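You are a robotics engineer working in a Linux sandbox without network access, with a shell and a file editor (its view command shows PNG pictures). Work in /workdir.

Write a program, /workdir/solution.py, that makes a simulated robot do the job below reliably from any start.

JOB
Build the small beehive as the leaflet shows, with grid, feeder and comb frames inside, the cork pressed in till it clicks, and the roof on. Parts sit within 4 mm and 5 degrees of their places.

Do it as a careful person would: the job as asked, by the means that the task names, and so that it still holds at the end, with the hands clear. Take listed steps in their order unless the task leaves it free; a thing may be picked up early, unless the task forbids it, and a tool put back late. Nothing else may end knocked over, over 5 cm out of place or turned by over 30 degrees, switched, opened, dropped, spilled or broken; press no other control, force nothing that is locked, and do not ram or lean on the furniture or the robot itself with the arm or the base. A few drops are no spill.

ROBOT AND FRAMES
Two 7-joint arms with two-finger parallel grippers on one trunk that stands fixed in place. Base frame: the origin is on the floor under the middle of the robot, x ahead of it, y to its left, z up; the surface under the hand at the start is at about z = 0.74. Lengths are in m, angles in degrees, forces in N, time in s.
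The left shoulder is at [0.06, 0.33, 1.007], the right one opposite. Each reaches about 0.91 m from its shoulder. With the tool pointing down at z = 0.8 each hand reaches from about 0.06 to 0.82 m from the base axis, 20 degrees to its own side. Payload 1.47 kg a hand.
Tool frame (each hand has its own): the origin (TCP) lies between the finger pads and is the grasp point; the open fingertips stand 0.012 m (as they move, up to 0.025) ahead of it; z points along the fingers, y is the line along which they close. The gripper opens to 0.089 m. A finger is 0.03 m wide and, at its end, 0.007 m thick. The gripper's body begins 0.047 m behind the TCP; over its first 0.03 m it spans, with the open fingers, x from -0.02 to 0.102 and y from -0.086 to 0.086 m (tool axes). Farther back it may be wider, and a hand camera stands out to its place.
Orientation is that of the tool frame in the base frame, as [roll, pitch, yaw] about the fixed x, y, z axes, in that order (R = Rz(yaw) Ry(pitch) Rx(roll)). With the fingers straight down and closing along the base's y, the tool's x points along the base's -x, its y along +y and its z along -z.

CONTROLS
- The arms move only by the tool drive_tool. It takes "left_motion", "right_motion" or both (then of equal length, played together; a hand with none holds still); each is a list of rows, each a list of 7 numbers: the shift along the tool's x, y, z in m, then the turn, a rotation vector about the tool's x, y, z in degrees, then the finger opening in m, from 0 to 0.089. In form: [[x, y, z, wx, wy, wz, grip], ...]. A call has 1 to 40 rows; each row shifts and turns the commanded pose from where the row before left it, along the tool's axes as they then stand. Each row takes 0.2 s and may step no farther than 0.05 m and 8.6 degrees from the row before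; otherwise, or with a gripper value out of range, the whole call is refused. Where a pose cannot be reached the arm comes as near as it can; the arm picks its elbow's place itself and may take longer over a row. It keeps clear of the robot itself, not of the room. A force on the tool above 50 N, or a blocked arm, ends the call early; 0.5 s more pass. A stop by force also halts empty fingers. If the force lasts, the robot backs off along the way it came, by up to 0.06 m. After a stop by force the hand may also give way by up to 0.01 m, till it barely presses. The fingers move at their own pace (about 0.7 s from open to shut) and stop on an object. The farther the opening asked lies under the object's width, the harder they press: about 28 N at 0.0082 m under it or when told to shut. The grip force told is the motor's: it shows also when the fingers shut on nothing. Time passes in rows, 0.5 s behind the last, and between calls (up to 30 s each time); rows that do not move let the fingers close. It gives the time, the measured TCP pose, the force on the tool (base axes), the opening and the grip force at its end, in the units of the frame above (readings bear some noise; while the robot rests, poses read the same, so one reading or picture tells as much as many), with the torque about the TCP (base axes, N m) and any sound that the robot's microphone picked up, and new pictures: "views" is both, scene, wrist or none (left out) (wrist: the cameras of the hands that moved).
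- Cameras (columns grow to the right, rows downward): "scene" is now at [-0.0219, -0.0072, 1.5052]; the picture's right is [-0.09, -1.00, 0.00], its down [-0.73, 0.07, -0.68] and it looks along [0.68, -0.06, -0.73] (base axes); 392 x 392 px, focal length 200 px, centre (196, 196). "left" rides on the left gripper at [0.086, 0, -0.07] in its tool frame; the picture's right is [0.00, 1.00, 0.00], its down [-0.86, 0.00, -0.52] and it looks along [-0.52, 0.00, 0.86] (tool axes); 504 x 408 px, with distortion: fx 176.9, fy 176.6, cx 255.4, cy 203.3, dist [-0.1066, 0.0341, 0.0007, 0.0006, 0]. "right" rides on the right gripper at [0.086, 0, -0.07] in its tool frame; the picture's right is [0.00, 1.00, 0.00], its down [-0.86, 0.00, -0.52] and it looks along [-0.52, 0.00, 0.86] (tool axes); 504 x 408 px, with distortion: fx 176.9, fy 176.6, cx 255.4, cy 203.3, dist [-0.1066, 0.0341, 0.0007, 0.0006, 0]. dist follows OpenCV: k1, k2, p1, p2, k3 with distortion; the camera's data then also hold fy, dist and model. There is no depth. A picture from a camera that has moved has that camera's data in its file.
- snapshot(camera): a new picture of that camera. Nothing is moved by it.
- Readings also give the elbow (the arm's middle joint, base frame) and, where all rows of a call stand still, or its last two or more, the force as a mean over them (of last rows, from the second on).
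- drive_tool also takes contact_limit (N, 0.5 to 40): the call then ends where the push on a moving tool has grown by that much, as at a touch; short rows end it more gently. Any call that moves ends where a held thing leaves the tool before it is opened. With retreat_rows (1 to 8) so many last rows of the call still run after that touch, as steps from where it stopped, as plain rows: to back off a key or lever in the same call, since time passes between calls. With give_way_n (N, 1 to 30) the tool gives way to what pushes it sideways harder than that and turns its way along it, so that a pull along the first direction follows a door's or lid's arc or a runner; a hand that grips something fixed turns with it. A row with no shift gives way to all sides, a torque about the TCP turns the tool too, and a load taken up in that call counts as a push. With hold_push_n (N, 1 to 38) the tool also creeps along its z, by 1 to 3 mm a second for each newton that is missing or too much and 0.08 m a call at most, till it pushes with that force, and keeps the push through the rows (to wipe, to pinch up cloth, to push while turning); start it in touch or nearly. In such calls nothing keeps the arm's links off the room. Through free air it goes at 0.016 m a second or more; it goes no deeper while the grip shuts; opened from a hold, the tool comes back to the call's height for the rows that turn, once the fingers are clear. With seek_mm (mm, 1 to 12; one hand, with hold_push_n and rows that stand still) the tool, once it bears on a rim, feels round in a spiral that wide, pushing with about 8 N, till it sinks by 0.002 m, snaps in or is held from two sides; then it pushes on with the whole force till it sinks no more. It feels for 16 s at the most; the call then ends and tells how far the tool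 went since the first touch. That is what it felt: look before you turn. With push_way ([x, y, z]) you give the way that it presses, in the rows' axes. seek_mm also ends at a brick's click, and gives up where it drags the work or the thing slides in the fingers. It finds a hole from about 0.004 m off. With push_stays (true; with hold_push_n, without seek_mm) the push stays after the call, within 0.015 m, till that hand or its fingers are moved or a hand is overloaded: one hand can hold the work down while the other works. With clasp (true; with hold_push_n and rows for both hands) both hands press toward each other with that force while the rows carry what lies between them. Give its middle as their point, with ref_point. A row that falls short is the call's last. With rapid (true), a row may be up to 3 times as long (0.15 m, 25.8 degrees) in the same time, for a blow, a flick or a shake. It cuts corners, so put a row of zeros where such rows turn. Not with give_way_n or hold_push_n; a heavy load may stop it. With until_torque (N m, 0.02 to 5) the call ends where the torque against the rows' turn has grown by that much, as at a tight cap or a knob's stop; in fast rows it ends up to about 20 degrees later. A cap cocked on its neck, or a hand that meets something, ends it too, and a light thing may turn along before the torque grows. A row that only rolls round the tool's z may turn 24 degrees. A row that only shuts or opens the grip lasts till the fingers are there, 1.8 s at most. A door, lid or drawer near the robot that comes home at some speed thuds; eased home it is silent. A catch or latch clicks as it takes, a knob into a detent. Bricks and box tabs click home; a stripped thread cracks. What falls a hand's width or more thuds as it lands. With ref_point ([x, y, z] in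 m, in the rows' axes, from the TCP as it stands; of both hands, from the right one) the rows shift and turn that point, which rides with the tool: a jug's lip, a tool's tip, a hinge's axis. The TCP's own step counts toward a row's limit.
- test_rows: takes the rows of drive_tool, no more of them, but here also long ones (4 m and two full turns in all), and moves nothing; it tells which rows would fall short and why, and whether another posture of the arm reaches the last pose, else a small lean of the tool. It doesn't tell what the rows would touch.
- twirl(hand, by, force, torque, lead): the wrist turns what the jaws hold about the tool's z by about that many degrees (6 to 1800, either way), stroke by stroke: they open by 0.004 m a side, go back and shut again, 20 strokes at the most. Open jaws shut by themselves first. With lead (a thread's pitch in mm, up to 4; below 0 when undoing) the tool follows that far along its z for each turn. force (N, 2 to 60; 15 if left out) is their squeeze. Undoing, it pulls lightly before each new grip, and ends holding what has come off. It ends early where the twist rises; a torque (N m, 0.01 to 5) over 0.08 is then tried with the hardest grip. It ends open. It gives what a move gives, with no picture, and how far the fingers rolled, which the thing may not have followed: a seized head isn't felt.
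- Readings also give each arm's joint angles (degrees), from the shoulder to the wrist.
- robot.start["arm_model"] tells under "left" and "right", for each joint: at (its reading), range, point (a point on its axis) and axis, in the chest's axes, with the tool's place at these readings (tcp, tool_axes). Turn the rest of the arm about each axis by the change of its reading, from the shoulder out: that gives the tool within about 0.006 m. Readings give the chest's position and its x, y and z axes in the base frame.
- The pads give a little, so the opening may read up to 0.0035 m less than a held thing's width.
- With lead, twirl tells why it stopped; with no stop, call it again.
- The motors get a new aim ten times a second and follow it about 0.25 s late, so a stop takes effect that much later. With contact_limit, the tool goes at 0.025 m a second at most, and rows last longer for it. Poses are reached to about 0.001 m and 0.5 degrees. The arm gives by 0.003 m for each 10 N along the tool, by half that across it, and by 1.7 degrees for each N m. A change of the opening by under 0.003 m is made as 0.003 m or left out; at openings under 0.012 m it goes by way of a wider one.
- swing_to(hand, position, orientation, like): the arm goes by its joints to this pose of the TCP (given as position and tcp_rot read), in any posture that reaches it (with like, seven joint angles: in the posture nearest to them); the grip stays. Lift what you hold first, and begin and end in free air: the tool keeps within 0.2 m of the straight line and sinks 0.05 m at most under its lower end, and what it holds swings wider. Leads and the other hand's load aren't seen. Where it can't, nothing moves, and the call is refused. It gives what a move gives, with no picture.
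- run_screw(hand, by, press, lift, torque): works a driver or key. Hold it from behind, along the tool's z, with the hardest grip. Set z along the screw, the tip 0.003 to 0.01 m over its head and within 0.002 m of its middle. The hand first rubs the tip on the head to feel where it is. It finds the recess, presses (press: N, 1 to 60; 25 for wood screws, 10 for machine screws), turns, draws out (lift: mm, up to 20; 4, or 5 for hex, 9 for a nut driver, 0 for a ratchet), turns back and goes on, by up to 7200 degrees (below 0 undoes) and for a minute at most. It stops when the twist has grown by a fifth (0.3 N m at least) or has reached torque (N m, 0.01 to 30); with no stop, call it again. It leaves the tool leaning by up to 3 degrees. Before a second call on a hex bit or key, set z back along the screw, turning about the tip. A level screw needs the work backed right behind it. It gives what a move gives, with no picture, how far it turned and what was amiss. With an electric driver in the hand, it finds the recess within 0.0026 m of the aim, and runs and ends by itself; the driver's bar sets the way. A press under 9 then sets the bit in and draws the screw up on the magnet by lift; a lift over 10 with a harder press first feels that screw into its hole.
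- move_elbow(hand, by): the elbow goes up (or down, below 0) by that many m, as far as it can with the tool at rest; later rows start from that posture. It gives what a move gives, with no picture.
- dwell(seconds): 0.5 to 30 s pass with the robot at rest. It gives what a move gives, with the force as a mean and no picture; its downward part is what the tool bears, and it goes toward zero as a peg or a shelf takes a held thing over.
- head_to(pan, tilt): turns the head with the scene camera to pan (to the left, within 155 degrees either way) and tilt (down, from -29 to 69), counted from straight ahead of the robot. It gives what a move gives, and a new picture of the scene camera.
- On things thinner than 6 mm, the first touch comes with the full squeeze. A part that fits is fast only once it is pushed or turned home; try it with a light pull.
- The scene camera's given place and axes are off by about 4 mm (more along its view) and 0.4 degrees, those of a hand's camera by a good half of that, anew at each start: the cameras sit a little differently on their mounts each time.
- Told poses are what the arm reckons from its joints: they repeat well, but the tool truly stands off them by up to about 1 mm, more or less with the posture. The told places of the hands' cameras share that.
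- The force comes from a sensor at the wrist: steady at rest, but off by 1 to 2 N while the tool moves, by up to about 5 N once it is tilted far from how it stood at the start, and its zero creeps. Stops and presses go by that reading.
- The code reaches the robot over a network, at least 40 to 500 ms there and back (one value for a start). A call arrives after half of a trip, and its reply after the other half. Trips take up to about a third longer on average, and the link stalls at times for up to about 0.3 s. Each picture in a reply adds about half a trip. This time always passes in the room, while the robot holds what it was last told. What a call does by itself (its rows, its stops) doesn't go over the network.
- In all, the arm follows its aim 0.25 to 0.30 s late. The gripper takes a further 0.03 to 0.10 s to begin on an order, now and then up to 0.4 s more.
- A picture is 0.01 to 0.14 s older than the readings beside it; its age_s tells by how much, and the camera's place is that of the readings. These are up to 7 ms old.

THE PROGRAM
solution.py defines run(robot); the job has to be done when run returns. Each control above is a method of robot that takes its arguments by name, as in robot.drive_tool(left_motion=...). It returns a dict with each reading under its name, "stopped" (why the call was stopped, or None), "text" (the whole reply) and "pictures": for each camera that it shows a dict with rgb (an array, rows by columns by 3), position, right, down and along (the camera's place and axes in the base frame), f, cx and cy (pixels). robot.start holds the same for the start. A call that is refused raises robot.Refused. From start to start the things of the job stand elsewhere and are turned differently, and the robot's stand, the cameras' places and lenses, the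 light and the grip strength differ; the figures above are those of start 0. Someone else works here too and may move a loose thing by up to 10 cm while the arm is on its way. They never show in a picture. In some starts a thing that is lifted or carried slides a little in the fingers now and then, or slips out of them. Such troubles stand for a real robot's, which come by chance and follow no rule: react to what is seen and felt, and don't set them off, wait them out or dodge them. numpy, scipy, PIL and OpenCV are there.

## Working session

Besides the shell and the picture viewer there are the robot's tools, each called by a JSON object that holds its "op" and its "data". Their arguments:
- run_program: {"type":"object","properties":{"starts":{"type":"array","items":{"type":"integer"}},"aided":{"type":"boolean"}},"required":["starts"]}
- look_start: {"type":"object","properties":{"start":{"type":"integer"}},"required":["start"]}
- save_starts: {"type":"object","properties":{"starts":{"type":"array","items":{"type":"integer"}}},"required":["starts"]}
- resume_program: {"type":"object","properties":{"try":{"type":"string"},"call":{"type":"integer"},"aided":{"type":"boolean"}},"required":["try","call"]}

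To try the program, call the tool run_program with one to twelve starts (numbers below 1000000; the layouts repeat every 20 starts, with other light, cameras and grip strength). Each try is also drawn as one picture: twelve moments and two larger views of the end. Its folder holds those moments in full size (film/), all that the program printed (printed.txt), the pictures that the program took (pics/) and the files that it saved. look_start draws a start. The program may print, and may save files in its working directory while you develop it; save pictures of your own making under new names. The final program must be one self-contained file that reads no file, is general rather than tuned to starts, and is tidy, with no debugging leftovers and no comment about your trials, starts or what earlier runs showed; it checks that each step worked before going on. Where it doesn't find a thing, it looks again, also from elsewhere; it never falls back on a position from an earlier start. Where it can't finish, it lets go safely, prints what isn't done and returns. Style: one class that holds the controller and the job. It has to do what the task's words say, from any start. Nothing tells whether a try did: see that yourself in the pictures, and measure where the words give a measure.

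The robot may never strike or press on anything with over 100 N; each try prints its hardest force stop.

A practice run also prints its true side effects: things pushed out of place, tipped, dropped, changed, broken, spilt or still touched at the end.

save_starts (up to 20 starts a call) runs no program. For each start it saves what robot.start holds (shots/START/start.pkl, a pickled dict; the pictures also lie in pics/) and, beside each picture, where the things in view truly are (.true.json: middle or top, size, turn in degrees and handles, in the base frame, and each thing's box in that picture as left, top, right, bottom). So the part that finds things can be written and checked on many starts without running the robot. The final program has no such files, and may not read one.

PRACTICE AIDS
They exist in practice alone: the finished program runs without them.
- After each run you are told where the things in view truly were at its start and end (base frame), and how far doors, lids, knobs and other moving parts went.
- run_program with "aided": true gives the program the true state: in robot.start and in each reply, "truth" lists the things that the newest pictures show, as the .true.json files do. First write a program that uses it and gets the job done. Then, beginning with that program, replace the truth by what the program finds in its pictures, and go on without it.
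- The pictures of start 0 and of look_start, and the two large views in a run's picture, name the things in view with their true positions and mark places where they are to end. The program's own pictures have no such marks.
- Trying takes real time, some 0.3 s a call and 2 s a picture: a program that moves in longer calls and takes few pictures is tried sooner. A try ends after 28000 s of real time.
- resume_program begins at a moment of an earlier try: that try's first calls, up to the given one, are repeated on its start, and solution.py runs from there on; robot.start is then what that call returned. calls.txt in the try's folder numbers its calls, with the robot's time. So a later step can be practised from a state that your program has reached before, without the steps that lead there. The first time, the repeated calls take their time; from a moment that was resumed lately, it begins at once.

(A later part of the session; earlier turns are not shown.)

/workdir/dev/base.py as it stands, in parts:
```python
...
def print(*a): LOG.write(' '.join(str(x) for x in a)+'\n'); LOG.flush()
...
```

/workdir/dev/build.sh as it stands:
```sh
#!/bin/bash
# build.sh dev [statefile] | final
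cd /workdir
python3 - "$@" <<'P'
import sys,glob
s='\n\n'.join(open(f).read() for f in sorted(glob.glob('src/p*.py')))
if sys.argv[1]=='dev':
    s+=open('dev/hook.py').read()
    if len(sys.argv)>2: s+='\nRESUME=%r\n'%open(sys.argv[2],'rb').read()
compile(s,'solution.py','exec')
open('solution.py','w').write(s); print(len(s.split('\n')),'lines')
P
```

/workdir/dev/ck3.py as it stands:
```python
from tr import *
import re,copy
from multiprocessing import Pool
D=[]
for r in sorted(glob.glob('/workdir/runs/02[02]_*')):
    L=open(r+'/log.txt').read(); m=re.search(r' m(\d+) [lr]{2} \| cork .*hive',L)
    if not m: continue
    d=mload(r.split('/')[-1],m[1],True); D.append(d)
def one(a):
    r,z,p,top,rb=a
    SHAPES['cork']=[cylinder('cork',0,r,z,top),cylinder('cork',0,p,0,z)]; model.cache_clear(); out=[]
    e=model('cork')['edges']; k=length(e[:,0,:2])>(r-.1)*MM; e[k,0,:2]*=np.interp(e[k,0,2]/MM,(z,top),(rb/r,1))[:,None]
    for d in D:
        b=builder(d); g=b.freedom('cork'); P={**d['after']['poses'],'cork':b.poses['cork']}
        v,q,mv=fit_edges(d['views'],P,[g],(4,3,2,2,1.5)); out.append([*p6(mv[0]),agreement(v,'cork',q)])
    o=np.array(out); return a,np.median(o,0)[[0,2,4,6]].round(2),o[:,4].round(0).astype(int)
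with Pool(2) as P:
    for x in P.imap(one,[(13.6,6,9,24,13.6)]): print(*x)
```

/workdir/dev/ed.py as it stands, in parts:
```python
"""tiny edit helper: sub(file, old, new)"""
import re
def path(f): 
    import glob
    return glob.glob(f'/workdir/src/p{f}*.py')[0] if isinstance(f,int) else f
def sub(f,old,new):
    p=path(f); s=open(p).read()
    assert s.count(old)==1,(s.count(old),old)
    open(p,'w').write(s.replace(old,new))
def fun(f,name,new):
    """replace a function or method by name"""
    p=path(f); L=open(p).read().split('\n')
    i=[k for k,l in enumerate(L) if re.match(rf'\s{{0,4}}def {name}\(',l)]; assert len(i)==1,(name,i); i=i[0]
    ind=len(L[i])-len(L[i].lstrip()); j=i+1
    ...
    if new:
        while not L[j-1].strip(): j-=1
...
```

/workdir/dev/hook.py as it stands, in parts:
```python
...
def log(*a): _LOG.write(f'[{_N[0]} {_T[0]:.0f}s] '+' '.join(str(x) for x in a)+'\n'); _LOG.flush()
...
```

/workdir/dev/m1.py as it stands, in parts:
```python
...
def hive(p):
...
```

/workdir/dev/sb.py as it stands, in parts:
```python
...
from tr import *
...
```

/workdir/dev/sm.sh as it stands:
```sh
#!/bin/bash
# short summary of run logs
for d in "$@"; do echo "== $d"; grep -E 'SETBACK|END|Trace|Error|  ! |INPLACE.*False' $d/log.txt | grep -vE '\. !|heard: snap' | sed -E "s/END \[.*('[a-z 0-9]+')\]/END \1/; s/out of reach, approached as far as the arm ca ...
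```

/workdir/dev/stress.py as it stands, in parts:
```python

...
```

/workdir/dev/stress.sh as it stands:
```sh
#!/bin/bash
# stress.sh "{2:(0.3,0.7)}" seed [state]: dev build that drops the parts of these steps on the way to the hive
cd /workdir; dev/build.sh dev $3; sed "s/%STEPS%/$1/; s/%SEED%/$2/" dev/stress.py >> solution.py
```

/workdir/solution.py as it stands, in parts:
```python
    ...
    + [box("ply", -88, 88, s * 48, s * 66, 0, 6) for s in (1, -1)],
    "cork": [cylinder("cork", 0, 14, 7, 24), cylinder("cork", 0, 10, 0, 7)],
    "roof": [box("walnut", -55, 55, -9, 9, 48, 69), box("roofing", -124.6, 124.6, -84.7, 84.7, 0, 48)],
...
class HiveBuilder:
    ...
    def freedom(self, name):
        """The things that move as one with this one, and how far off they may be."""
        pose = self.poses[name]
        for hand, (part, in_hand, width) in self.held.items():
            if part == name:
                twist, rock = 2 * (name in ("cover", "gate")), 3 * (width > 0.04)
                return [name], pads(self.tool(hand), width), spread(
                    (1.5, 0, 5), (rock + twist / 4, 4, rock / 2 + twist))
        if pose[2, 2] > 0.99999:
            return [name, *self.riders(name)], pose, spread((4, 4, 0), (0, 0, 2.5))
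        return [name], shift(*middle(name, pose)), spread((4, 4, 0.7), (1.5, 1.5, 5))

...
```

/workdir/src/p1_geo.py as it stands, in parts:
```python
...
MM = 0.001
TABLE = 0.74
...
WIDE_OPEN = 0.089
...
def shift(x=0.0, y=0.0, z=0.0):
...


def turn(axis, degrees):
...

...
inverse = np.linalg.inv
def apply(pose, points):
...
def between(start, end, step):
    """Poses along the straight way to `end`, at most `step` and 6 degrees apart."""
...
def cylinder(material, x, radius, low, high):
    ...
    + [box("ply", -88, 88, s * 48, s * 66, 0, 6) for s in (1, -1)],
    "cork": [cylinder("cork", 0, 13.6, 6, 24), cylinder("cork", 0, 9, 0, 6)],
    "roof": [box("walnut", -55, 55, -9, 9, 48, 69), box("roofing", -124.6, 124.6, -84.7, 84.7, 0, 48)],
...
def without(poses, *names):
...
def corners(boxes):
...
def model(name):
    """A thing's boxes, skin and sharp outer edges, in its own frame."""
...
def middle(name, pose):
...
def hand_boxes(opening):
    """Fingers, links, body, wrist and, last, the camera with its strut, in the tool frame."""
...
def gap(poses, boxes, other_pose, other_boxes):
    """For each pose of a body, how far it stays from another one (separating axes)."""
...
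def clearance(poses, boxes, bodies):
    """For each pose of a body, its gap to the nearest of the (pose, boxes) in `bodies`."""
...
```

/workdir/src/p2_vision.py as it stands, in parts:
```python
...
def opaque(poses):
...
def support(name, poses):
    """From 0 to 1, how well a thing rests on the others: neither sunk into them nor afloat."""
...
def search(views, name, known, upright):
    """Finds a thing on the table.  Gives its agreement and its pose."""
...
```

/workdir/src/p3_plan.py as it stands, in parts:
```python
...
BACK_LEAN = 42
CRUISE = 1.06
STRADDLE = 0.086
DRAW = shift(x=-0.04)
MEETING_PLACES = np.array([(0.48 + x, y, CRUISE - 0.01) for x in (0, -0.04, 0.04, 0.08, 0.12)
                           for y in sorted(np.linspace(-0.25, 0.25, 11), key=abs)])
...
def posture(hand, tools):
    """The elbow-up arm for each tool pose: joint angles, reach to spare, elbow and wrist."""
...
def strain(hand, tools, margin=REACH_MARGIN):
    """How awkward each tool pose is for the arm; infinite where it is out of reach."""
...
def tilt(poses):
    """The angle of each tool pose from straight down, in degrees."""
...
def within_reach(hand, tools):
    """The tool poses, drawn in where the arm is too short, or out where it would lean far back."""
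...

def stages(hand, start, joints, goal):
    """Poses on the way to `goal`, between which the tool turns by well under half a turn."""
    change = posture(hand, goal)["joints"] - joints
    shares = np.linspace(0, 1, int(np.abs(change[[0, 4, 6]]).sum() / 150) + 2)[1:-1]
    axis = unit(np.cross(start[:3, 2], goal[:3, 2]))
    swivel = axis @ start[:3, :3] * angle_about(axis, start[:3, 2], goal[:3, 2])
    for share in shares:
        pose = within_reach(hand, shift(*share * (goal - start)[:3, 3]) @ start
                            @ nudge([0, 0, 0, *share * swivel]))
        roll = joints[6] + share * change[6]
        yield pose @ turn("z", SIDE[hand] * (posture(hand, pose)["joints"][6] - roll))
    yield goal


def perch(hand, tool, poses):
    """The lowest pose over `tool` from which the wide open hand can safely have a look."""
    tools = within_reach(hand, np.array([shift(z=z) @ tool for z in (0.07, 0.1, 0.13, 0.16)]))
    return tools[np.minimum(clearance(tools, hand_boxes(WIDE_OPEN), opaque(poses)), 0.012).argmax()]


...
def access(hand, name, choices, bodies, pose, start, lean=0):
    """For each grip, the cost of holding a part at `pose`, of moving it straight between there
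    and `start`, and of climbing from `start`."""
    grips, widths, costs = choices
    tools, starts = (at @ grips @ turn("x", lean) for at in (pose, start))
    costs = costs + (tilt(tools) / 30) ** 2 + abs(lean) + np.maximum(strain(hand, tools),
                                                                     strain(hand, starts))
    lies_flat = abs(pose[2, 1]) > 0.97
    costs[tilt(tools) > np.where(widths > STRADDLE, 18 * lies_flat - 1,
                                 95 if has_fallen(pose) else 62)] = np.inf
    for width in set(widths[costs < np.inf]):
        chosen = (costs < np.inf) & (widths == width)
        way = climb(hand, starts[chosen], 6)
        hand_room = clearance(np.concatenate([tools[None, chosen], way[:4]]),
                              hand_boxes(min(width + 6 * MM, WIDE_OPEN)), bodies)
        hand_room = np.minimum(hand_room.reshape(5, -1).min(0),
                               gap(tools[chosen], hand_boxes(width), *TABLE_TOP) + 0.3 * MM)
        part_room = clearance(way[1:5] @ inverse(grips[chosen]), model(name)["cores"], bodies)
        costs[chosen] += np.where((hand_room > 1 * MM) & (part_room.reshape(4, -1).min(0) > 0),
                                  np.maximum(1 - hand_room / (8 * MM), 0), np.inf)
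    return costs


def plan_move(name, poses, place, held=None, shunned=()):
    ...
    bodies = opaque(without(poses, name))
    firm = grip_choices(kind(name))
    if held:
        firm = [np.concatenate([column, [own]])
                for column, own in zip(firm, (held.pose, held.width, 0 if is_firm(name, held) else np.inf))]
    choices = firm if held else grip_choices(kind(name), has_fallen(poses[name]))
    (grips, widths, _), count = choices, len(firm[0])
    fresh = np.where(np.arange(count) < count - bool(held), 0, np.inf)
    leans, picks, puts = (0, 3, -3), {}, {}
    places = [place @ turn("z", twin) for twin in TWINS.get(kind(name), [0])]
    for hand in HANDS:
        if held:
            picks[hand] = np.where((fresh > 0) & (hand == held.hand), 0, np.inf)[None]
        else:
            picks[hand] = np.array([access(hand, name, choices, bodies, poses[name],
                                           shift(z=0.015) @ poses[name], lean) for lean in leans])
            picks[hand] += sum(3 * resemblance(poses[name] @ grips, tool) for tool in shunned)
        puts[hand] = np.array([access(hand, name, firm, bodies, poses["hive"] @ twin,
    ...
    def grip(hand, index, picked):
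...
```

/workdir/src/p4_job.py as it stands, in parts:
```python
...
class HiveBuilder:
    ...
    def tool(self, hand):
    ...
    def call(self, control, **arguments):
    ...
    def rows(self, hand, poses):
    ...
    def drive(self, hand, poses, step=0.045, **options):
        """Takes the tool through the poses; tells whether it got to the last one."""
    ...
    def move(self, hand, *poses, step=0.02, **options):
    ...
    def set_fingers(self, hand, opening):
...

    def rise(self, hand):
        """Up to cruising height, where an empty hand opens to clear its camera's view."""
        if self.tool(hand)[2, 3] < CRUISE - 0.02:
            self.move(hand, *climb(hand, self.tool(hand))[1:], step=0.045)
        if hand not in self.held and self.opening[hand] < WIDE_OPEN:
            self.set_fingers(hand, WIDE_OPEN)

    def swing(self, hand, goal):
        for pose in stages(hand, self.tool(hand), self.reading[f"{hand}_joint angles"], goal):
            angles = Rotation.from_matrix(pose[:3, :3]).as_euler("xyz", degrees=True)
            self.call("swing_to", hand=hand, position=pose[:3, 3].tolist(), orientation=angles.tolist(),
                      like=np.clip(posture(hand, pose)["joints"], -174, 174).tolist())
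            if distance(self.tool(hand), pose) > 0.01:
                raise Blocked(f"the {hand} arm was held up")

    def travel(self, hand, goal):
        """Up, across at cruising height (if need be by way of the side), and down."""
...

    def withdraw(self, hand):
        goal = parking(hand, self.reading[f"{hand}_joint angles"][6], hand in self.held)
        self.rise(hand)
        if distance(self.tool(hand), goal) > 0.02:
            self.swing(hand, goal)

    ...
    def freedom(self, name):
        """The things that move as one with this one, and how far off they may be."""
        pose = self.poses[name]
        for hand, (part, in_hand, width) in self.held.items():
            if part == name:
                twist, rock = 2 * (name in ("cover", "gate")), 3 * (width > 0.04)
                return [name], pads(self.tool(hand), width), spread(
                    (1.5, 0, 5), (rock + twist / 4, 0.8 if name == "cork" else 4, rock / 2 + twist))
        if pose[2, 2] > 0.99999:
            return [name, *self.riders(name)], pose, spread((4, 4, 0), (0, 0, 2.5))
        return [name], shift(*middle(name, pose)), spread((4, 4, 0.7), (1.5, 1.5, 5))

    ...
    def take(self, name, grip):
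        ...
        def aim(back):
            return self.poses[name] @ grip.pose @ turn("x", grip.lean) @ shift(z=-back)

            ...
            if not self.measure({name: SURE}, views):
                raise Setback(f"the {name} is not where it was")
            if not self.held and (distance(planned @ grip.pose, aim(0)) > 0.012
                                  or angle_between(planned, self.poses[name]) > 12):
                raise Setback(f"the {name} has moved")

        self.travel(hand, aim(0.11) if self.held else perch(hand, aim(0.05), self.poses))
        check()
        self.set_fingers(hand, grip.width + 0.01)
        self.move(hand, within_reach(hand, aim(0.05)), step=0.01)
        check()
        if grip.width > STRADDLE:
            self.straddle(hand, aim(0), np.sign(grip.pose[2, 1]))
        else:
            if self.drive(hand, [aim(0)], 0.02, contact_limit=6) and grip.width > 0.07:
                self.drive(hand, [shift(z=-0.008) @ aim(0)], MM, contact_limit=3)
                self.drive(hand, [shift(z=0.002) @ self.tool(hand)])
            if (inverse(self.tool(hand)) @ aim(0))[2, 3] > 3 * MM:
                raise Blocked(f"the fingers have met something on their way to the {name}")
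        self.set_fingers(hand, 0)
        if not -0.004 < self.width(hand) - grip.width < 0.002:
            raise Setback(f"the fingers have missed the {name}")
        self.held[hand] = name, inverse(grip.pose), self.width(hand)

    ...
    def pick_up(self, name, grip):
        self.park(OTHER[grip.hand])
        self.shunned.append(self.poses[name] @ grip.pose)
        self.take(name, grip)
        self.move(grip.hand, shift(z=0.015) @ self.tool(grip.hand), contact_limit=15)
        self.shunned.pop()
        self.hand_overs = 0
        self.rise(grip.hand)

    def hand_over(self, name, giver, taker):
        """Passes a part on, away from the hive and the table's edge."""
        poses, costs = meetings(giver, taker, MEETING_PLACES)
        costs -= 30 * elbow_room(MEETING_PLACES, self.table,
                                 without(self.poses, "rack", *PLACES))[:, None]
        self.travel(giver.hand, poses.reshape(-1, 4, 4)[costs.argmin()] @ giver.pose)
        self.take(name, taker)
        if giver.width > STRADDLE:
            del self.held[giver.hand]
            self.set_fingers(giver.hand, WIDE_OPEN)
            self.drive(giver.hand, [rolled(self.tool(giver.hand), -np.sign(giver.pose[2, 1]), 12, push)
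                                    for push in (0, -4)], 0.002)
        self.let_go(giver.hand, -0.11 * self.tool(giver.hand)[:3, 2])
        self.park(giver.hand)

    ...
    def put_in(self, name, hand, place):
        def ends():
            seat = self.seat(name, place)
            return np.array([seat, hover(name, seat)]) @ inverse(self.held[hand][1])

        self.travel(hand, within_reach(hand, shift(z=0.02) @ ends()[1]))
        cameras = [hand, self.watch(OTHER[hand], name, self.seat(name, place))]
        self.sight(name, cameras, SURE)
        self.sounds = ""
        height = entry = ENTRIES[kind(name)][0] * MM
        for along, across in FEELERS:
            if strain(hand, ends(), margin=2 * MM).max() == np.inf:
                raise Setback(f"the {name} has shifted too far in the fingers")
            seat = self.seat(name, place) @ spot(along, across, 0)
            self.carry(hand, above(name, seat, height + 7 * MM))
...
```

```bash
cd /workdir/dev; export OMP_NUM_THREADS=1 OPENBLAS_NUM_THREADS=1 PYTHONPATH=.:$PYTHONPATH; python3 - <<'E'
from ed import *
sub(1,'''[cylinder("cork", 0, 14, 7, 24), cylinder("cork", 0, 10, 0, 7)]''','''[cylinder("cork", 0, 13.6, 6, 24), cylinder("cork", 0, 9, 0, 6)]''')
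sub(4,'''                    (1.5, 0, 5), (rock + twist / 4, 4, rock / 2 + twist))''','''                    (1.5, 0, 5), (rock + twist / 4, 0.8 if name == "cork" else 4, rock / 2 + twist))''')
s=open('ck3.py').read()
s=s.replace("[(r,z,8,24,rb) for r in(13.6,14,14.4) for z in(4,6) for rb in(12,13,14)]","[(13.6,6,9,24,13.6)]")
open('ck3.py','w').write(s)
E
python3 ck3.py; python3 sb.py 16 17
cd ..; dev/build.sh dev
```

```text
(13.6, 6, 9, 24, 13.6) [ 0.   -0.4   0.1   0.79] [0 0 0 0 0 0 0 0 0 0 0 0 0]
16 020_start11 75 cork: 0.25 [339, 281, 756, 3, -12, 3] 16s
17 020_start9 79 cork: 0.76 [381, -266, 753, -1, 3, 171] 7s
1853 lines
```

{"op": "run_program", "data": {"starts": [15,16,17,18,19], "aided": true}}

```text
start 15: the program ran to its end; ended at 966 s after 473 calls; force stops 0; side effects: none; picture: runs/023_start15/film.png
truly, at the start (base frame, m): hive floor middle [0.537, -0.119, 0.807], turned 88.0 degrees; yellow hive wall middle [0.534, 0.16, 0.8], turned -90.0 degrees; blue hive wall middle [0.597, 0.16, 0.8], turned -90.0 degrees; white hive wall middle [0.465, 0.274, 0.8], turned -90.0 degrees; white hive wall middle [0.465, 0.126, 0.8], turned -90.0 degrees; red queen grid middle [0.399, 0.274, 0.799], turned -90.0 degrees; comb frame middle [0.399, 0.126, 0.796], turned -90.0 degrees; comb frame middle [0.333, 0.274, 0.796], turned -90.0 degrees; comb frame middle [0.333, 0.126, 0.796], turned -90.0 degrees; green entrance gate middle [0.519, 0.391, 0.745], turned -147.0 degrees; bee feeder middle [0.321, -0.17, 0.782], turned 166.0 degrees; inner cover middle [0.347, -0.455, 0.753], turned -98.0 degrees; hive roof middle [0.548, -0.435, 0.775], turned -85.0 degrees; cork middle [0.394, -0.092, 0.752], turned -73.0 degrees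; panel board middle [0.465, 0.2, 0.771], turned -90.0 degrees
truly, at the end (base frame, m): hive floor middle [0.537, -0.119, 0.807], turned 88.0 degrees; blue hive wall middle [0.463, -0.116, 0.8], turned 88.0 degrees; white hive wall middle [0.52, -0.221, 0.8], turned -1.0 degrees; white hive wall middle [0.526, -0.017, 0.8], turned 178.0 degrees; hive roof middle [0.522, -0.12, 0.87], turned -92.0 degrees
The hive is built.

start 16: the program ran to its end; ended at 971 s after 488 calls; force stops 0; side effects: none; picture: runs/023_start16/film.png
truly, at the start (base frame, m): hive floor middle [0.52, -0.063, 0.807], turned 73.0 degrees; yellow hive wall middle [0.544, 0.204, 0.8], turned -89.0 degrees; blue hive wall middle [0.607, 0.204, 0.8], turned -89.0 degrees; white hive wall middle [0.474, 0.317, 0.8], turned -89.0 degrees; white hive wall middle [0.475, 0.169, 0.8], turned -89.0 degrees; red queen grid middle [0.408, 0.317, 0.799], turned -89.0 degrees; comb frame middle [0.409, 0.169, 0.796], turned -89.0 degrees; comb frame middle [0.342, 0.316, 0.796], turned -89.0 degrees; comb frame middle [0.343, 0.168, 0.796], turned -89.0 degrees; green entrance gate middle [0.403, 0.434, 0.745], turned 173.0 degrees; bee feeder middle [0.322, -0.126, 0.782], turned -110.0 degrees; inner cover middle [0.35, -0.404, 0.753], turned -96.0 degrees; hive roof middle [0.545, -0.382, 0.775], turned -98.0 degrees; cork middle [0.333, -0.25, 0.752], turned 132.0 degrees; panel board middle [0.474, 0.243, 0.771], turned -89.0 degrees; leaflet middle [0.808, -0.144, 0.873], turned -84.0 degrees
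truly, at the end (base frame, m): hive floor middle [0.522, -0.063, 0.807], turned 73.0 degrees; blue hive wall middle [0.45, -0.043, 0.8], turned 73.0 degrees; white hive wall middle [0.477, -0.156, 0.8], turned 163.0 degrees; white hive wall middle [0.538, 0.039, 0.8], turned 163.0 degrees; hive roof middle [0.508, -0.059, 0.87], turned 73.0 degrees
The hive is built.

start 17: the program ran to its end; ended at 910 s after 473 calls; force stops 0; side effects: none; picture: runs/023_start17/film.png
truly, at the start (base frame, m): hive floor middle [0.52, -0.129, 0.807], turned -98.0 degrees; yellow hive wall middle [0.542, 0.153, 0.8], turned -90.0 degrees; blue hive wall middle [0.606, 0.154, 0.8], turned -90.0 degrees; white hive wall middle [0.472, 0.267, 0.8], turned -90.0 degrees; white hive wall middle [0.473, 0.119, 0.8], turned -90.0 degrees; red queen grid middle [0.406, 0.266, 0.799], turned -90.0 degrees; comb frame middle [0.407, 0.118, 0.796], turned -90.0 degrees; comb frame middle [0.34, 0.266, 0.796], turned -90.0 degrees; comb frame middle [0.341, 0.118, 0.796], turned -90.0 degrees; green entrance gate middle [0.626, 0.34, 0.755], turned 30.0 degrees; bee feeder middle [0.299, -0.044, 0.782], turned 8.0 degrees; inner cover middle [0.379, -0.395, 0.753], turned -86.0 degrees; hive roof middle [0.628, -0.457, 0.775], turned 4.0 degrees; cork middle [0.377, -0.228, 0.752], turned -173.0 degrees; panel board middle [0.473, 0.193, 0.771], turned -90.0 degrees
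truly, at the end (base frame, m): hive floor middle [0.52, -0.129, 0.807], turned -98.0 degrees; yellow hive wall middle [0.472, -0.123, 0.8], turned -98.0 degrees; green entrance gate middle [0.463, -0.082, 0.788], turned -98.0 degrees; hive roof middle [0.535, -0.131, 0.87], turned 82.0 degrees
The hive is built.

start 18: the program ran to its end; ended at 1095 s after 565 calls; force stops 0; side effects: none; picture: runs/023_start18/film.png
truly, at the start (base frame, m): hive floor middle [0.583, -0.156, 0.807], turned 82.0 degrees; yellow hive wall middle [0.584, 0.11, 0.8], turned -90.0 degrees; blue hive wall middle [0.648, 0.11, 0.8], turned -90.0 degrees; white hive wall middle [0.515, 0.224, 0.8], turned -90.0 degrees; white hive wall middle [0.515, 0.076, 0.8], turned -90.0 degrees; red queen grid middle [0.449, 0.224, 0.799], turned -90.0 degrees; comb frame middle [0.449, 0.076, 0.796], turned -90.0 degrees; comb frame middle [0.383, 0.224, 0.796], turned -90.0 degrees; comb frame middle [0.383, 0.076, 0.796], turned -90.0 degrees; green entrance gate middle [0.652, 0.337, 0.745], turned -127.0 degrees; bee feeder middle [0.33, -0.098, 0.782], turned -177.0 degrees; inner cover middle [0.396, -0.374, 0.753], turned -90.0 degrees; hive roof middle [0.621, -0.448, 0.775], turned -95.0 degrees; cork middle [0.427, -0.19, 0.752], turned 92.0 degrees; panel board middle [0.515, 0.15, 0.771], turned -90.0 degrees
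truly, at the end (base frame, m): hive floor middle [0.584, -0.155, 0.807], turned 83.0 degrees; blue hive wall middle [0.511, -0.146, 0.8], turned 83.0 degrees; white hive wall middle [0.557, -0.255, 0.8], turned -7.0 degrees; white hive wall middle [0.583, -0.053, 0.8], turned 173.0 degrees; hive roof middle [0.57, -0.154, 0.87], turned -97.0 degrees
Setback: the yellow wall has left the fingers.
Setback: the frame 1 has left the fingers.
The hive is built.

start 19: the program ran to its end; ended at 958 s after 462 calls; force stops 0; side effects: none; picture: runs/023_start19/film.png
truly, at the start (base frame, m): hive floor middle [0.482, -0.029, 0.807], turned -91.0 degrees; yellow hive wall middle [0.519, 0.22, 0.8], turned -93.0 degrees; blue hive wall middle [0.582, 0.217, 0.8], turned -93.0 degrees; white hive wall middle [0.456, 0.338, 0.8], turned -93.0 degrees; white hive wall middle [0.448, 0.19, 0.8], turned -93.0 degrees; red queen grid middle [0.39, 0.341, 0.799], turned -93.0 degrees; comb frame middle [0.382, 0.194, 0.796], turned -93.0 degrees; comb frame middle [0.324, 0.345, 0.796], turned -93.0 degrees; comb frame middle [0.316, 0.197, 0.796], turned -93.0 degrees; bee feeder middle [0.303, -0.166, 0.782], turned 73.0 degrees; inner cover middle [0.354, -0.372, 0.753], turned -100.0 degrees; hive roof middle [0.57, -0.431, 0.775], turned -84.0 degrees; cork middle [0.244, 0.11, 0.752], turned 133.0 degrees; panel board middle [0.452, 0.264, 0.771], turned -93.0 degrees; leaflet middle [0.754, -0.049, 0.873], turned -91.0 degrees
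truly, at the end (base frame, m): hive floor middle [0.481, -0.03, 0.807], turned -91.0 degrees; yellow hive wall middle [0.433, -0.03, 0.8], turned -91.0 degrees; white hive wall middle [0.495, -0.132, 0.8], turned -1.0 degrees; green entrance gate middle [0.418, 0.011, 0.788], turned -91.0 degrees; hive roof middle [0.497, -0.03, 0.87], turned 89.0 degrees; panel board middle [0.452, 0.264, 0.771], turned -93.0 degrees
The hive is built.
```

```bash
cd /workdir; cat > dev/acc.py <<'E'
"""acc.py runs..: the worst true offsets at each INPLACE"""
import sys,re,math
for d in sys.argv[1:]:
    R=[]
    for l in open(d+'/log.txt'):
        m=re.search(r'INPLACE (.*) True .*truth \[(.*)\] yaw (\S+) tilt (\S+)',l)
        if m: R.append((round(math.hypot(*map(float,m[2].split())),1),m[1],0 if m[1]=='cork' else int(m[3]),m[4]))
    print(d[5:],len(R),sorted(R)[::-1][:3],'turn',max([(max(abs(r[2]),int(r[3]) if r[3]!='None' else 0),r[1]) for r in R],default=0))
E
python3 dev/acc.py runs/023*; N=6 dev/sm.sh runs/023* | grep -v INPLACE; grep 'seated cork' runs/023*/log.txt | sed 's/  */ /g' | cut -c6-150; cp -r src dev/src_bak6
dev/stress.sh "{k:(0.35,0.6) for k in (9,10,11,12)}" 1
```

```text
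023_start15 13 [(1.8, 'frame 1', 1, '0'), (1.6, 'roof', 0, '0'), (1.6, 'gate', 0, '0')] turn (1, 'white wall 2')
023_start16 13 [(2.2, 'frame 1', 1, '0'), (1.9, 'frame 3', 1, '0'), (1.7, 'feeder', 0, '0')] turn (1, 'white wall 1')
023_start17 13 [(1.8, 'frame 2', 1, '0'), (1.7, 'frame 1', 1, '0'), (1.6, 'frame 3', 1, '0')] turn (1, 'grid')
023_start18 13 [(1.7, 'grid', 1, '0'), (1.4, 'yellow wall', 0, '0'), (1.4, 'roof', 0, '0')] turn (1, 'white wall 2')
023_start19 13 [(2.0, 'frame 1', 0, '0'), (2.0, 'cork', 0, '0'), (1.9, 'cover', 0, '0')] turn (1, 'gate')
== runs/023_start15
[350 714s] SETBACK swing_to was refused: it found no way there; nothing moved
[473 966s] END 'roof' cpu 122

== runs/023_start16
[353 710s] SETBACK swing_to was refused: it found no way there; nothing moved
[488 971s] END 'roof' cpu 133
frame3:3 gate:3 
== runs/023_start17
[473 910s] END 'roof' cpu 122

== runs/023_start18
[46 118s]   ! heard: thud / stopped (right hand): the held thing left the tool
[46 118s] SETBACK the yellow wall has left the fingers
[275 547s]   ! stopped in row 10 (right hand): the held thing left the tool
[275 547s] SETBACK the frame 1 has left the fingers
cover:3 
== runs/023_start19
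[462 958s] END 'roof' cpu 162

023_start15/log.txt:[430 887s] seated cork True (-0.8 -0.7 1.0 0.3 -0.2 -0.2) truth [-1. -0.4 1. ] yaw -31 tilt 1
023_start16/log.txt:[441 879s] seated cork True (-0.6 -0.2 1.8 -0.3 0.1 0.1) truth [-0.8 -0.7 1. ] yaw -35 tilt 1
023_start17/log.txt:[425 823s] seated cork True (0.7 0.2 1.1 0.1 -0.3 0.0) truth [1. 0.4 1. ] yaw 29 tilt 0
023_start18/log.txt:[520 1018s] seated cork True (-0.1 -0.2 1.4 0.1 0.1 -0.0) truth [-0. -1.1 1. ] yaw -4 tilt 1
023_start19/log.txt:[415 865s] seated cork True (0.2 1.2 1.8 0.2 0.0 0.1) truth [-0. 2. 1.] yaw -6 tilt 1
1853 lines
```

{"op": "run_program", "data": {"starts": [3,8,9,11], "aided": true}}

```text
start 3: the program ran to its end; ended at 1163 s after 535 calls; force stops 0; side effects: none; picture: runs/024_start3/film.png
truly, at the start (base frame, m): hive floor middle [0.5, -0.196, 0.807], turned -89.0 degrees; yellow hive wall middle [0.561, 0.059, 0.8], turned -89.0 degrees; blue hive wall middle [0.624, 0.06, 0.8], turned -89.0 degrees; white hive wall middle [0.49, 0.172, 0.8], turned -89.0 degrees; white hive wall middle [0.492, 0.024, 0.8], turned -89.0 degrees; red queen grid middle [0.424, 0.171, 0.799], turned -89.0 degrees; comb frame middle [0.426, 0.023, 0.796], turned -89.0 degrees; comb frame middle [0.358, 0.17, 0.796], turned -89.0 degrees; comb frame middle [0.36, 0.022, 0.796], turned -89.0 degrees; green entrance gate middle [0.664, 0.2, 0.75], turned 163.0 degrees; bee feeder middle [0.329, -0.247, 0.782], turned -67.0 degrees; inner cover middle [0.324, -0.519, 0.753], turned -92.0 degrees; hive roof middle [0.56, -0.49, 0.775], turned -112.0 degrees; cork middle [0.638, -0.262, 0.752], turned 176.0 degrees; panel board middle [0.491, 0.098, 0.771], turned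 -89.0 degrees
truly, at the end (base frame, m): hive floor middle [0.499, -0.198, 0.808], turned -88.0 degrees; yellow hive wall middle [0.451, -0.201, 0.801], turned -88.0 degrees; blue hive wall middle [0.573, -0.198, 0.801], turned -88.0 degrees; white hive wall middle [0.511, -0.096, 0.801], turned 2.0 degrees; white hive wall middle [0.518, -0.3, 0.8], turned -178.0 degrees; red queen grid middle [0.515, -0.233, 0.8], turned -179.0 degrees; comb frame middle [0.515, -0.204, 0.804], turned -178.0 degrees; comb frame middle [0.512, -0.132, 0.805], turned -178.0 degrees; comb frame middle [0.512, -0.168, 0.804], turned -178.0 degrees; green entrance gate middle [0.504, -0.069, 0.76], turned -84.0 degrees; bee feeder middle [0.516, -0.266, 0.797], turned -88.0 degrees; inner cover middle [0.324, -0.519, 0.753], turned -92.0 degrees; hive roof middle [0.56, -0.49, 0.775], turned -112.0 degrees
Setback: the gate was dropped on purpose.
Setback: the right hand was held up.
Setback: the gate lay where it could not be gripped.
Setback: the gate lay where it could not be gripped.
Setback: the gate lay where it could not be gripped.
Setback: the gate lay where it could not be gripped.
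Stopped: the gate could not be built in. Not done: gate, cover, cork, roof.

start 8: the program ran to its end; ended at 1428 s after 622 calls; force stops 0; side effects: none; picture: runs/024_start8/film.png
truly, at the start (base frame, m): hive floor middle [0.642, -0.154, 0.807], turned 104.0 degrees; yellow hive wall middle [0.627, 0.14, 0.8], turned -86.0 degrees; blue hive wall middle [0.691, 0.144, 0.8], turned -86.0 degrees; white hive wall middle [0.55, 0.249, 0.8], turned -86.0 degrees; white hive wall middle [0.561, 0.101, 0.8], turned -86.0 degrees; red queen grid middle [0.485, 0.244, 0.799], turned -86.0 degrees; comb frame middle [0.495, 0.097, 0.796], turned -86.0 degrees; comb frame middle [0.419, 0.24, 0.796], turned -86.0 degrees; comb frame middle [0.429, 0.092, 0.796], turned -86.0 degrees; green entrance gate middle [0.653, 0.401, 0.745], turned -66.0 degrees; bee feeder middle [0.453, -0.052, 0.782], turned -120.0 degrees; inner cover middle [0.47, -0.436, 0.753], turned 93.0 degrees; hive roof middle [0.698, -0.433, 0.775], turned -172.0 degrees; cork middle [0.413, -0.169, 0.752], turned -138.0 degrees; panel board middle [0.556, 0.175, 0.771], turned -86.0 degrees
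truly, at the end (base frame, m): hive floor middle [0.608, -0.149, 0.807], turned 106.0 degrees; yellow hive wall middle [0.655, -0.135, 0.8], turned 106.0 degrees; blue hive wall middle [0.537, -0.168, 0.8], turned 106.0 degrees; white hive wall middle [0.622, -0.252, 0.8], turned -164.0 degrees; white hive wall middle [0.567, -0.054, 0.8], turned -165.0 degrees; red queen grid middle [0.585, -0.119, 0.799], turned -164.0 degrees; comb frame middle [0.594, -0.148, 0.804], turned -165.0 degrees; comb frame middle [0.613, -0.217, 0.804], turned -165.0 degrees; comb frame middle [0.603, -0.183, 0.804], turned -164.0 degrees; bee feeder middle [0.578, -0.089, 0.797], turned 106.0 degrees; inner cover middle [0.453, -0.364, 0.753], turned 153.0 degrees; hive roof middle [0.702, -0.436, 0.775], turned -171.0 degrees; cork middle [0.41, -0.166, 0.752], turned -140.0 degrees
Setback: the gate was dropped on purpose.
Setback: the cover was dropped on purpose.
Setback: the cover lay where it could not be gripped.
Setback: the cover lay where it could not be gripped.
Setback: the cover lay where it could not be gripped.
Setback: the cover lay where it could not be gripped.
Stopped: the cover could not be built in. Not done: cover, cork, roof.

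start 9: the program ran to its end; ended at 1250 s after 587 calls; force stops 0; side effects: none; picture: runs/024_start9/film.png
truly, at the start (base frame, m): hive floor middle [0.509, -0.044, 0.807], turned -98.0 degrees; yellow hive wall middle [0.551, 0.249, 0.8], turned -100.0 degrees; blue hive wall middle [0.613, 0.238, 0.8], turned -100.0 degrees; white hive wall middle [0.503, 0.373, 0.8], turned -100.0 degrees; white hive wall middle [0.477, 0.228, 0.8], turned -100.0 degrees; red queen grid middle [0.438, 0.385, 0.799], turned -100.0 degrees; comb frame middle [0.412, 0.239, 0.796], turned -100.0 degrees; comb frame middle [0.373, 0.397, 0.796], turned -100.0 degrees; comb frame middle [0.347, 0.251, 0.796], turned -100.0 degrees; green entrance gate middle [0.695, 0.349, 0.754], turned 152.0 degrees; bee feeder middle [0.345, -0.067, 0.782], turned -7.0 degrees; inner cover middle [0.39, -0.361, 0.753], turned -70.0 degrees; hive roof middle [0.594, -0.383, 0.775], turned 92.0 degrees; cork middle [0.668, -0.023, 0.752], turned 84.0 degrees; panel board middle [0.49, 0.301, 0.771], turned -100.0 degrees
truly, at the end (base frame, m): hive floor middle [0.51, -0.045, 0.807], turned -98.0 degrees; yellow hive wall middle [0.462, -0.04, 0.8], turned -97.0 degrees; blue hive wall middle [0.584, -0.056, 0.8], turned -97.0 degrees; white hive wall middle [0.539, 0.053, 0.8], turned 172.0 degrees; white hive wall middle [0.512, -0.148, 0.8], turned -8.0 degrees; red queen grid middle [0.521, -0.082, 0.799], turned -7.0 degrees; comb frame middle [0.524, -0.052, 0.804], turned -7.0 degrees; comb frame middle [0.534, 0.019, 0.804], turned 173.0 degrees; comb frame middle [0.529, -0.017, 0.804], turned 173.0 degrees; green entrance gate middle [0.452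, 0.002, 0.788], turned -97.0 degrees; bee feeder middle [0.516, -0.115, 0.797], turned 83.0 degrees; inner cover middle [0.388, -0.348, 0.753], turned -34.0 degrees; hive roof middle [0.597, -0.385, 0.775], turned 92.0 degrees; panel board middle [0.49, 0.301, 0.771], turned -100.0 degrees
Setback: the gate was dropped on purpose.
Setback: the cover was dropped on purpose.
Setback: the cover lay where it could not be gripped.
Setback: the cover lay where it could not be gripped.
Setback: the cover lay where it could not be gripped.
Setback: the cover lay where it could not be gripped.
Stopped: the cover could not be built in. Not done: cover, cork, roof.

start 11: the program ran to its end; ended at 2091 s after 991 calls; force stops 0; side effects: hive cork on the floor; picture: runs/024_start11/film.png
truly, at the start (base frame, m): hive floor middle [0.647, -0.112, 0.807], turned 84.0 degrees; yellow hive wall middle [0.632, 0.176, 0.8], turned -84.0 degrees; blue hive wall middle [0.695, 0.183, 0.8], turned -84.0 degrees; white hive wall middle [0.551, 0.282, 0.8], turned -84.0 degrees; white hive wall middle [0.567, 0.134, 0.8], turned -84.0 degrees; red queen grid middle [0.485, 0.275, 0.799], turned -84.0 degrees; comb frame middle [0.501, 0.127, 0.796], turned -84.0 degrees; comb frame middle [0.419, 0.267, 0.796], turned -84.0 degrees; comb frame middle [0.435, 0.12, 0.796], turned -84.0 degrees; green entrance gate middle [0.729, 0.061, 0.754], turned -69.0 degrees; bee feeder middle [0.473, -0.071, 0.782], turned 13.0 degrees; inner cover middle [0.439, -0.434, 0.753], turned -90.0 degrees; hive roof middle [0.735, -0.462, 0.775], turned 22.0 degrees; cork middle [0.499, -0.177, 0.752], turned 110.0 degrees; panel board middle [0.559, 0.208, 0.771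], turned -84.0 degrees
truly, at the end (base frame, m): hive floor middle [0.617, -0.11, 0.807], turned 87.0 degrees; blue hive wall middle [0.542, -0.106, 0.8], turned 87.0 degrees; white hive wall middle [0.598, -0.212, 0.8], turned 177.0 degrees; white hive wall middle [0.606, -0.008, 0.8], turned 177.0 degrees; inner cover middle [0.603, -0.109, 0.858], turned 87.0 degrees; hive roof middle [0.735, -0.463, 0.775], turned 22.0 degrees
Setback: the white wall 2 has shifted too far in the fingers.
Setback: the white wall 2 has to be picked up anew.
Setback: the feeder is not where it was.
Setback: the gate was dropped on purpose.
Setback: the gate lay where it could not be gripped.
Setback: the cover was dropped on purpose.
Setback: the cork was dropped on purpose.
Setback: the hive or the cork is not to be seen.
Setback: the hive or the cork is not to be seen.
Setback: the hive or the cork is not to be seen.
Setback: the hive or the cork is not to be seen.
Stopped: the cork could not be built in. Not done: cork, roof.
```

```bash
cd /workdir; cat > dev/slips.py <<'E'
import glob,re
n=0
for d in sorted(glob.glob('/workdir/runs/01[4-9]*')+glob.glob('/workdir/runs/0[2-9]*')):
    try: L=open(d+'/log.txt').read().split('\n')
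    except OSError: continue
    n+=sum(' took ' in l for l in L)
    for i,l in enumerate(L):
        if 'has left the fingers' in l:
            j=max([k for k in range(i) if ' took ' in L[k]],default=0)
            calls=[x.split()[3][0]+x.split()[4]+x.split()[5] for x in L[j:i] if re.search(r' \. (drive|swing)',x)]
            t=lambda x:int(re.search(r' (\d+)s\]',x)[1])
            print(d[-11:].strip('/'),l.split('the ')[1].split(' has')[0],'+%ds'%(t(l)-t(L[j])),' '.join(calls[:7]),end=' | ')
print('\ngrasps',n)
E
python3 dev/slips.py; for s in 3:gate 8:cover 9:cover 11:gate 11:cork; do echo == $s; grep -E "FORCED DROP ${s#*:}|find m[0-9]+ ${s#*:}|INPLACE ${s#*:} False" runs/024_start${s%:*}/log.txt | sed -n '/FORCED/,$p' | sed -E 's/  */ /g; s/INPLACE.*truth/truth/' | head -7 | cut -c1-120; done
```

```text
014_start8 frame 3 +6s dr1 dr10 sr0 | 015_start2 white wall 2 +4s dl1 dl10 | 015_start3 gate +4s dl1 dl10 | 020_start0 yellow wall +9s dr1 dr10 sr0 sr0 | 020_start0 feeder +3s dr1 dr10 | 020_start0 frame 1 +4s dr1 dr10 | 020_start0 frame 1 +4s dr1 dr10 | 020_start0 frame 3 +7s dl1 dl10 sl0 | 020_start0 frame 1 +6s dl1 dl10 sl0 | 020_start11 cork +32s dr1 dr10 sr0 dr10 sl0 dl10 dr5 | 020_start5 yellow wall +4s dr1 dr10 | 020_start5 gate +5s dl1 dl10 sl0 | 020_start8 frame 3 +4s dr1 dr10 | 022_start12 gate +7s dl1 dl10 sl0 | 022_start13 cover +2s dr1 | 022_start6 white wall 1 +3s dr1 dr10 | 023_start18 yellow wall +9s dr1 dr10 sr0 sr0 | 023_start18 frame 1 +3s dr1 dr10 | 
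grasps 460
== 3:gate
[330 623s] FORCED DROP gate 0.52 (547.2 -31.5 1038.4 -9.1 -126.0 -127.6)
[362 676s] find m49 gate True (509.0 -65.6 760.9 -48.9 80.4 -47.5) 0.71
[362 676s] truth [-89.6 77.6 -27. ] yaw -1 tilt 90
[400 774s] find m50 gate True (509.8 -65.2 760.8 -49.5 80.2 -47.1) 0.69
[400 774s] truth [-90.6 78.6 -27. ] yaw -2 tilt 90
[442 879s] find m51 gate True (509.4 -65.9 760.4 -49.0 79.9 -47.3) 0.69
[442 879s] truth [-90.6 77.6 -27. ] yaw -1 tilt 90
== 8:cover
[460 1009s] FORCED DROP cover 0.42 (522.6 -316.3 1026.6 -2.1 -3.3 92.8)
[494 1076s] find m62 cover True (446.0 -292.6 754.7 61.2 169.2 0.6) 0.86
[494 1076s] truth [ -95.3 178.9 -103.7] yaw 34 tilt 180
[533 1188s] find m63 cover True (457.9 -329.6 754.5 60.9 169.1 0.3) 0.82
[533 1188s] truth [-133.3 177. -103.7] yaw 34 tilt 180
[572 1285s] find m64 cover True (459.7 -291.0 754.2 -63.4 -168.3 0.3) 0.87
[572 1285s] truth [ -96.9 165.8 -103.7] yaw 33 tilt 180
== 9:cover
[422 835s] FORCED DROP cover 0.46 (449.4 -220.6 1026.9 -3.0 1.8 -58.3)
[456 895s] find m60 cover True (289.5 -175.8 755.1 172.2 -52.4 0.6) 0.88
[456 895s] truth [ 157.6 -217.3 -104. ] yaw -26 tilt 180
[498 1013s] find m61 cover True (367.2 -237.7 754.8 -172.0 52.0 -0.1) 0.86
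[498 1013s] truth [ 208.9 -132. -104. ] yaw -26 tilt 180
[537 1108s] find m62 cover True (384.1 -273.3 754.7 -171.8 51.7 -0.4) 0.87
[537 1108s] truth [ 240.5 -110.5 -104. ] yaw -26 tilt 180
== 11:gate
[535 1072s] FORCED DROP gate 0.53 (726.5 -54.7 1032.6 96.5 -9.2 -99.2)
[567 1126s] find m67 gate True (735.5 -332.7 744.7 28.0 -79.8 -120.0) 0.72
[567 1126s] truth [-175.3 -63.2 -43.5] yaw 43 tilt 66
[606 1224s] find m68 gate True (596.5 -325.0 744.3 27.6 -79.5 -121.7) 0.84
[606 1224s] truth [-174.8 76. -43. ] yaw 41 tilt 66
== 11:cork
[762 1524s] FORCED DROP cork 0.54 (556.5 -109.0 1014.8 -8.3 -5.5 -172.7)
[795 1582s] find m88 cork False 
[823 1656s] find m89 cork False 
[851 1726s] find m90 cork False 
[879 1800s] find m91 cork False 
[907 1872s] find m92 cork False 
[935 1946s] find m93 cork False 
```

```bash
cd /workdir/dev; export OMP_NUM_THREADS=1 OPENBLAS_NUM_THREADS=1 PYTHONPATH=.:$PYTHONPATH; python3 - <<'E'
from ed import *
sub(3,'''CRUISE = 1.06
''','''CRUISE = 1.06
CARRY = TABLE + 0.155
SCOOP = 38
''')
fun(3,'climb','''
def climb(hand, tools, count=10, height=CRUISE):
    """The way from each tool pose up to a height."""
    rise = np.maximum(height - tools[..., 2, 3], 0)
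    poses = np.repeat(tools[None], count + 1, axis=0)
    poses[..., 2, 3] += np.multiply.outer(np.linspace(0, 1, count + 1) ** 1.3, rise)
    poses[1:] = within_reach(hand, poses[1:])
    return poses
''')
sub(3,'''def stages(hand, start, joints, goal):
    """Poses on the way to `goal`, between which the tool turns by well under half a turn."""''','''def stages(hand, start, joints, goal, stride):
    """Poses on the way to `goal`, between which the tool turns by `stride` degrees at most."""''')
sub(3,'''.sum() / 150) + 2)''','''.sum() / stride) + 2)''')
sub(3,'''def perch(hand, tool, poses):''','''def carrying_height(name, tools, in_hand):
    """How high each tool pose has to be for the part and the hand to pass over the hive."""
    points = np.vstack([apply(in_hand, model(name)["corners"]), *corners(hand_boxes(0.03))])
    return CARRY - (tools[..., 2, :3] @ points.T).min(-1)


def low_route(hand, name, in_hand, stops, poses):
    """The way of a laden hand through the stops, just over the hive; None if it is not free."""
    way = [stops[0]]
    for stop in stops[1:]:
        for stage in stages(hand, way[-1], posture(hand, way[-1])["joints"], stop, 20):
            way += between(way[-1], stage, 0.035)
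    way = np.array(way)
    way[:, 2, 3] = np.maximum(way[:, 2, 3], carrying_height(name, way, in_hand))
    way, bodies = within_reach(hand, way), opaque(without(poses, name))
    room = np.minimum(clearance(way, hand_boxes(0.03), bodies),
                      clearance(way @ in_hand, model(name)["boxes"], bodies))
    return way if room.min() > 0.008 and strain(hand, way, margin=2 * MM).max() < np.inf else None


def leaned(lean):
    """The turn of a hand about its fingertips; at a steep lean it scoops a plate up by its rim."""
    return shift(z=0.018) @ turn("x", lean) @ shift(z=-0.018)


def allowance(lean):
    """How much wider than a part the fingers open."""
    return 0.018 if abs(lean) == SCOOP else 0.01


def perch(hand, tool, poses):''')
sub(3,'''at @ grips @ turn("x", lean) for''','''at @ grips @ leaned(lean) for''')
sub(3,'''    costs = costs + (tilt(tools) / 30) ** 2 + abs(lean) + np.maximum(strain(hand, tools),
                                                                     strain(hand, starts))
''','''    costs = costs + (tilt(tools) / 30) ** 2 + min(abs(lean), 8)
    costs += np.maximum(strain(hand, tools), strain(hand, starts))
    if abs(lean) == SCOOP:
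        room = gap(grips @ leaned(lean), hand_boxes(widths.min() + allowance(lean)), np.eye(4),
                   model(name)["cores"])
        costs[(widths > 0.01) | (room < 1.5 * MM)] = np.inf
''')
sub(3,'''hand_boxes(min(width + 6 * MM, WIDE_OPEN)), bodies)''','''hand_boxes(min(width + allowance(lean) - 4 * MM, WIDE_OPEN)), bodies)''')
sub(3,'''    leans, picks, puts = (0, 3, -3), {}, {}
''','''    leans, picks, puts = (0, 3, -3) + (SCOOP, -SCOOP) * (len(grips) > count), {}, {}
''')
sub(4,'''        if self.tool(hand)[2, 3] < CRUISE - 0.02:
            self.move(hand, *climb(hand, self.tool(hand))[1:], step=0.045)''','''        if self.tool(hand)[2, 3] < height - 0.02:
            self.move(hand, *climb(hand, self.tool(hand), height=height)[1:], step=0.045)''')
sub(4,'''    def rise(self, hand):
        """Up to cruising height,''','''    def rise(self, hand, height=CRUISE):
        """Up to a height,''')
sub(4,'''self.reading[f"{hand}_joint angles"], goal):''','''self.reading[f"{hand}_joint angles"], goal, 150):''')
sub(4,'''    def withdraw(self, hand):''','''    def ferry(self, hand, *stops):
        """Carries the held part to the last of the stops, low if the way is free."""
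        way = low_route(hand, *self.held[hand][:2], [self.tool(hand), *stops], self.poses)
        if way is not None:
            self.call("test_rows", **{f"{hand}_motion": self.rows(hand, way[::len(way) // 40 + 1])})
            if "every row is in reach" in self.reading["text"] and self.drive(hand, way):
                return self.swing(hand, stops[-1])
        self.travel(hand, stops[-1])

    def withdraw(self, hand):''')
sub(4,'''grip.pose @ turn("x", grip.lean) @''','''grip.pose @ leaned(grip.lean) @''')
sub(4,'''self.set_fingers(hand, grip.width + 0.01)''','''self.set_fingers(hand, grip.width + allowance(grip.lean))''')
sub(4,'''        self.set_fingers(hand, 0)
        if not -0.004 <''','''        self.set_fingers(hand, 0)
        if abs(grip.lean) == SCOOP:
            self.move(hand, shift(z=0.6 * model(name)["size"].max()) @ self.tool(hand), step=0.006)
        if not -0.004 <''')
sub(4,'''        self.rise(grip.hand)

''','''        self.rise(grip.hand, carrying_height(name, self.tool(grip.hand), inverse(grip.pose)))

''')
sub(4,'''        self.travel(giver.hand, poses.reshape''','''        self.ferry(giver.hand, poses.reshape''')
sub(4,'''        self.travel(hand, within_reach(hand, shift(z=0.02) @ ends()[1]))
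''','''        stops = [within_reach(hand, shift(z=0.012) @ ends()[1])]
        if name == "gate":
            stops.insert(0, round_the_corner(self.poses, stops[0], ends()[1] @ self.held[hand][1]))
        self.ferry(hand, *stops)
''')
sub(3,'''def leaned(lean):''','''def round_the_corner(poses, tool, target):
    """A stop on the gate's way to `target` that takes it round the open hive, not over it."""
    along = middle("gate", inverse(poses["hive"]) @ poses["gate"])[0]
    corner = poses["hive"] @ shift(np.clip(along, -0.15, 0.15), -0.09)
    return shift(*(corner - target)[:2, 3]) @ tool


def leaned(lean):''')
E
grep -n "hover\|ENTRIES" ../src/p4_job.py | head; cat t4.py | head -40
```

```text
417:            height -= np.clip(min(abs(height - mark) for mark in [0, *ENTRIES[kind(name)]]) - 2, 1, 5)
456:            return np.array([seat, hover(name, seat)]) @ inverse(self.held[hand][1])
465:        height = entry = ENTRIES[kind(name)][0] * MM
from tr import *
GATES={4:([799.7,185.1,755.2],[-85.2,-89.3,-115.4]),9:([691.8,347.4,754.2],[-79.3,-84.6,-109.1]),11:([729.6,61.5,752.7],[103.5,-12.2,-92.5]),19:([640.4,221.4,744.5],[66.5,-3,-9.7])}
def world(s):
    th=sum([json.load(open(f'/workdir/shots/{s}/pics/000_{c}.true.json'))['things'] for c in('scene','right','left')],[])
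    T=truth_poses(th); T['rack']=T['grid']@inverse(spot(-74,-66,15)); T['rack'][2,3]=TABLE
    T.update({k:T['rack']@spot(*v,15) for k,v in SLOTS.items()})
    if 'leaflet' not in T: T['leaflet']=shift(*T['hive'][:3,3])@shift(0.2)@turn('z',-90)@shift(0,-.018-.076)@turn('x',-30)
    if s in GATES: T['gate']=nudge([*np.array(GATES[s][0])*MM,*np.radians(GATES[s][1])])@shift(*-model('gate')['middle'])
    return T
if __name__=='__main__':
  for s in map(int,sys.argv[1:]):
    T=world(s); t0=time.time(); line=f'{s}: '; left=list(PLACES)
    for slot,place in PLACES.items():
        c=[n for n in left if kind(n)==kind(slot) and n in T]
        if not c: continue
        pl={n:plan_move(n,T,place) for n in c}; n=min(pl,key=lambda n:pl[n].cost); p=pl[n]; left.remove(n)
        line+=f'{n[:2]}{n[-1]} {p.cost:.1f} '+'>'.join(f'{g.hand[0]}{tilt(at@g.pose):.0f}'+(f'w{g.width*1000:.0f}' if n=='gate' else '')+('L' if g.lean else '') for g,at in zip(p.grips,(T[n],T['hive']@p.place)))+'|'
        T[n]=T['hive']@p.place
    print(line,round(time.time()-t0),flush=True)
```

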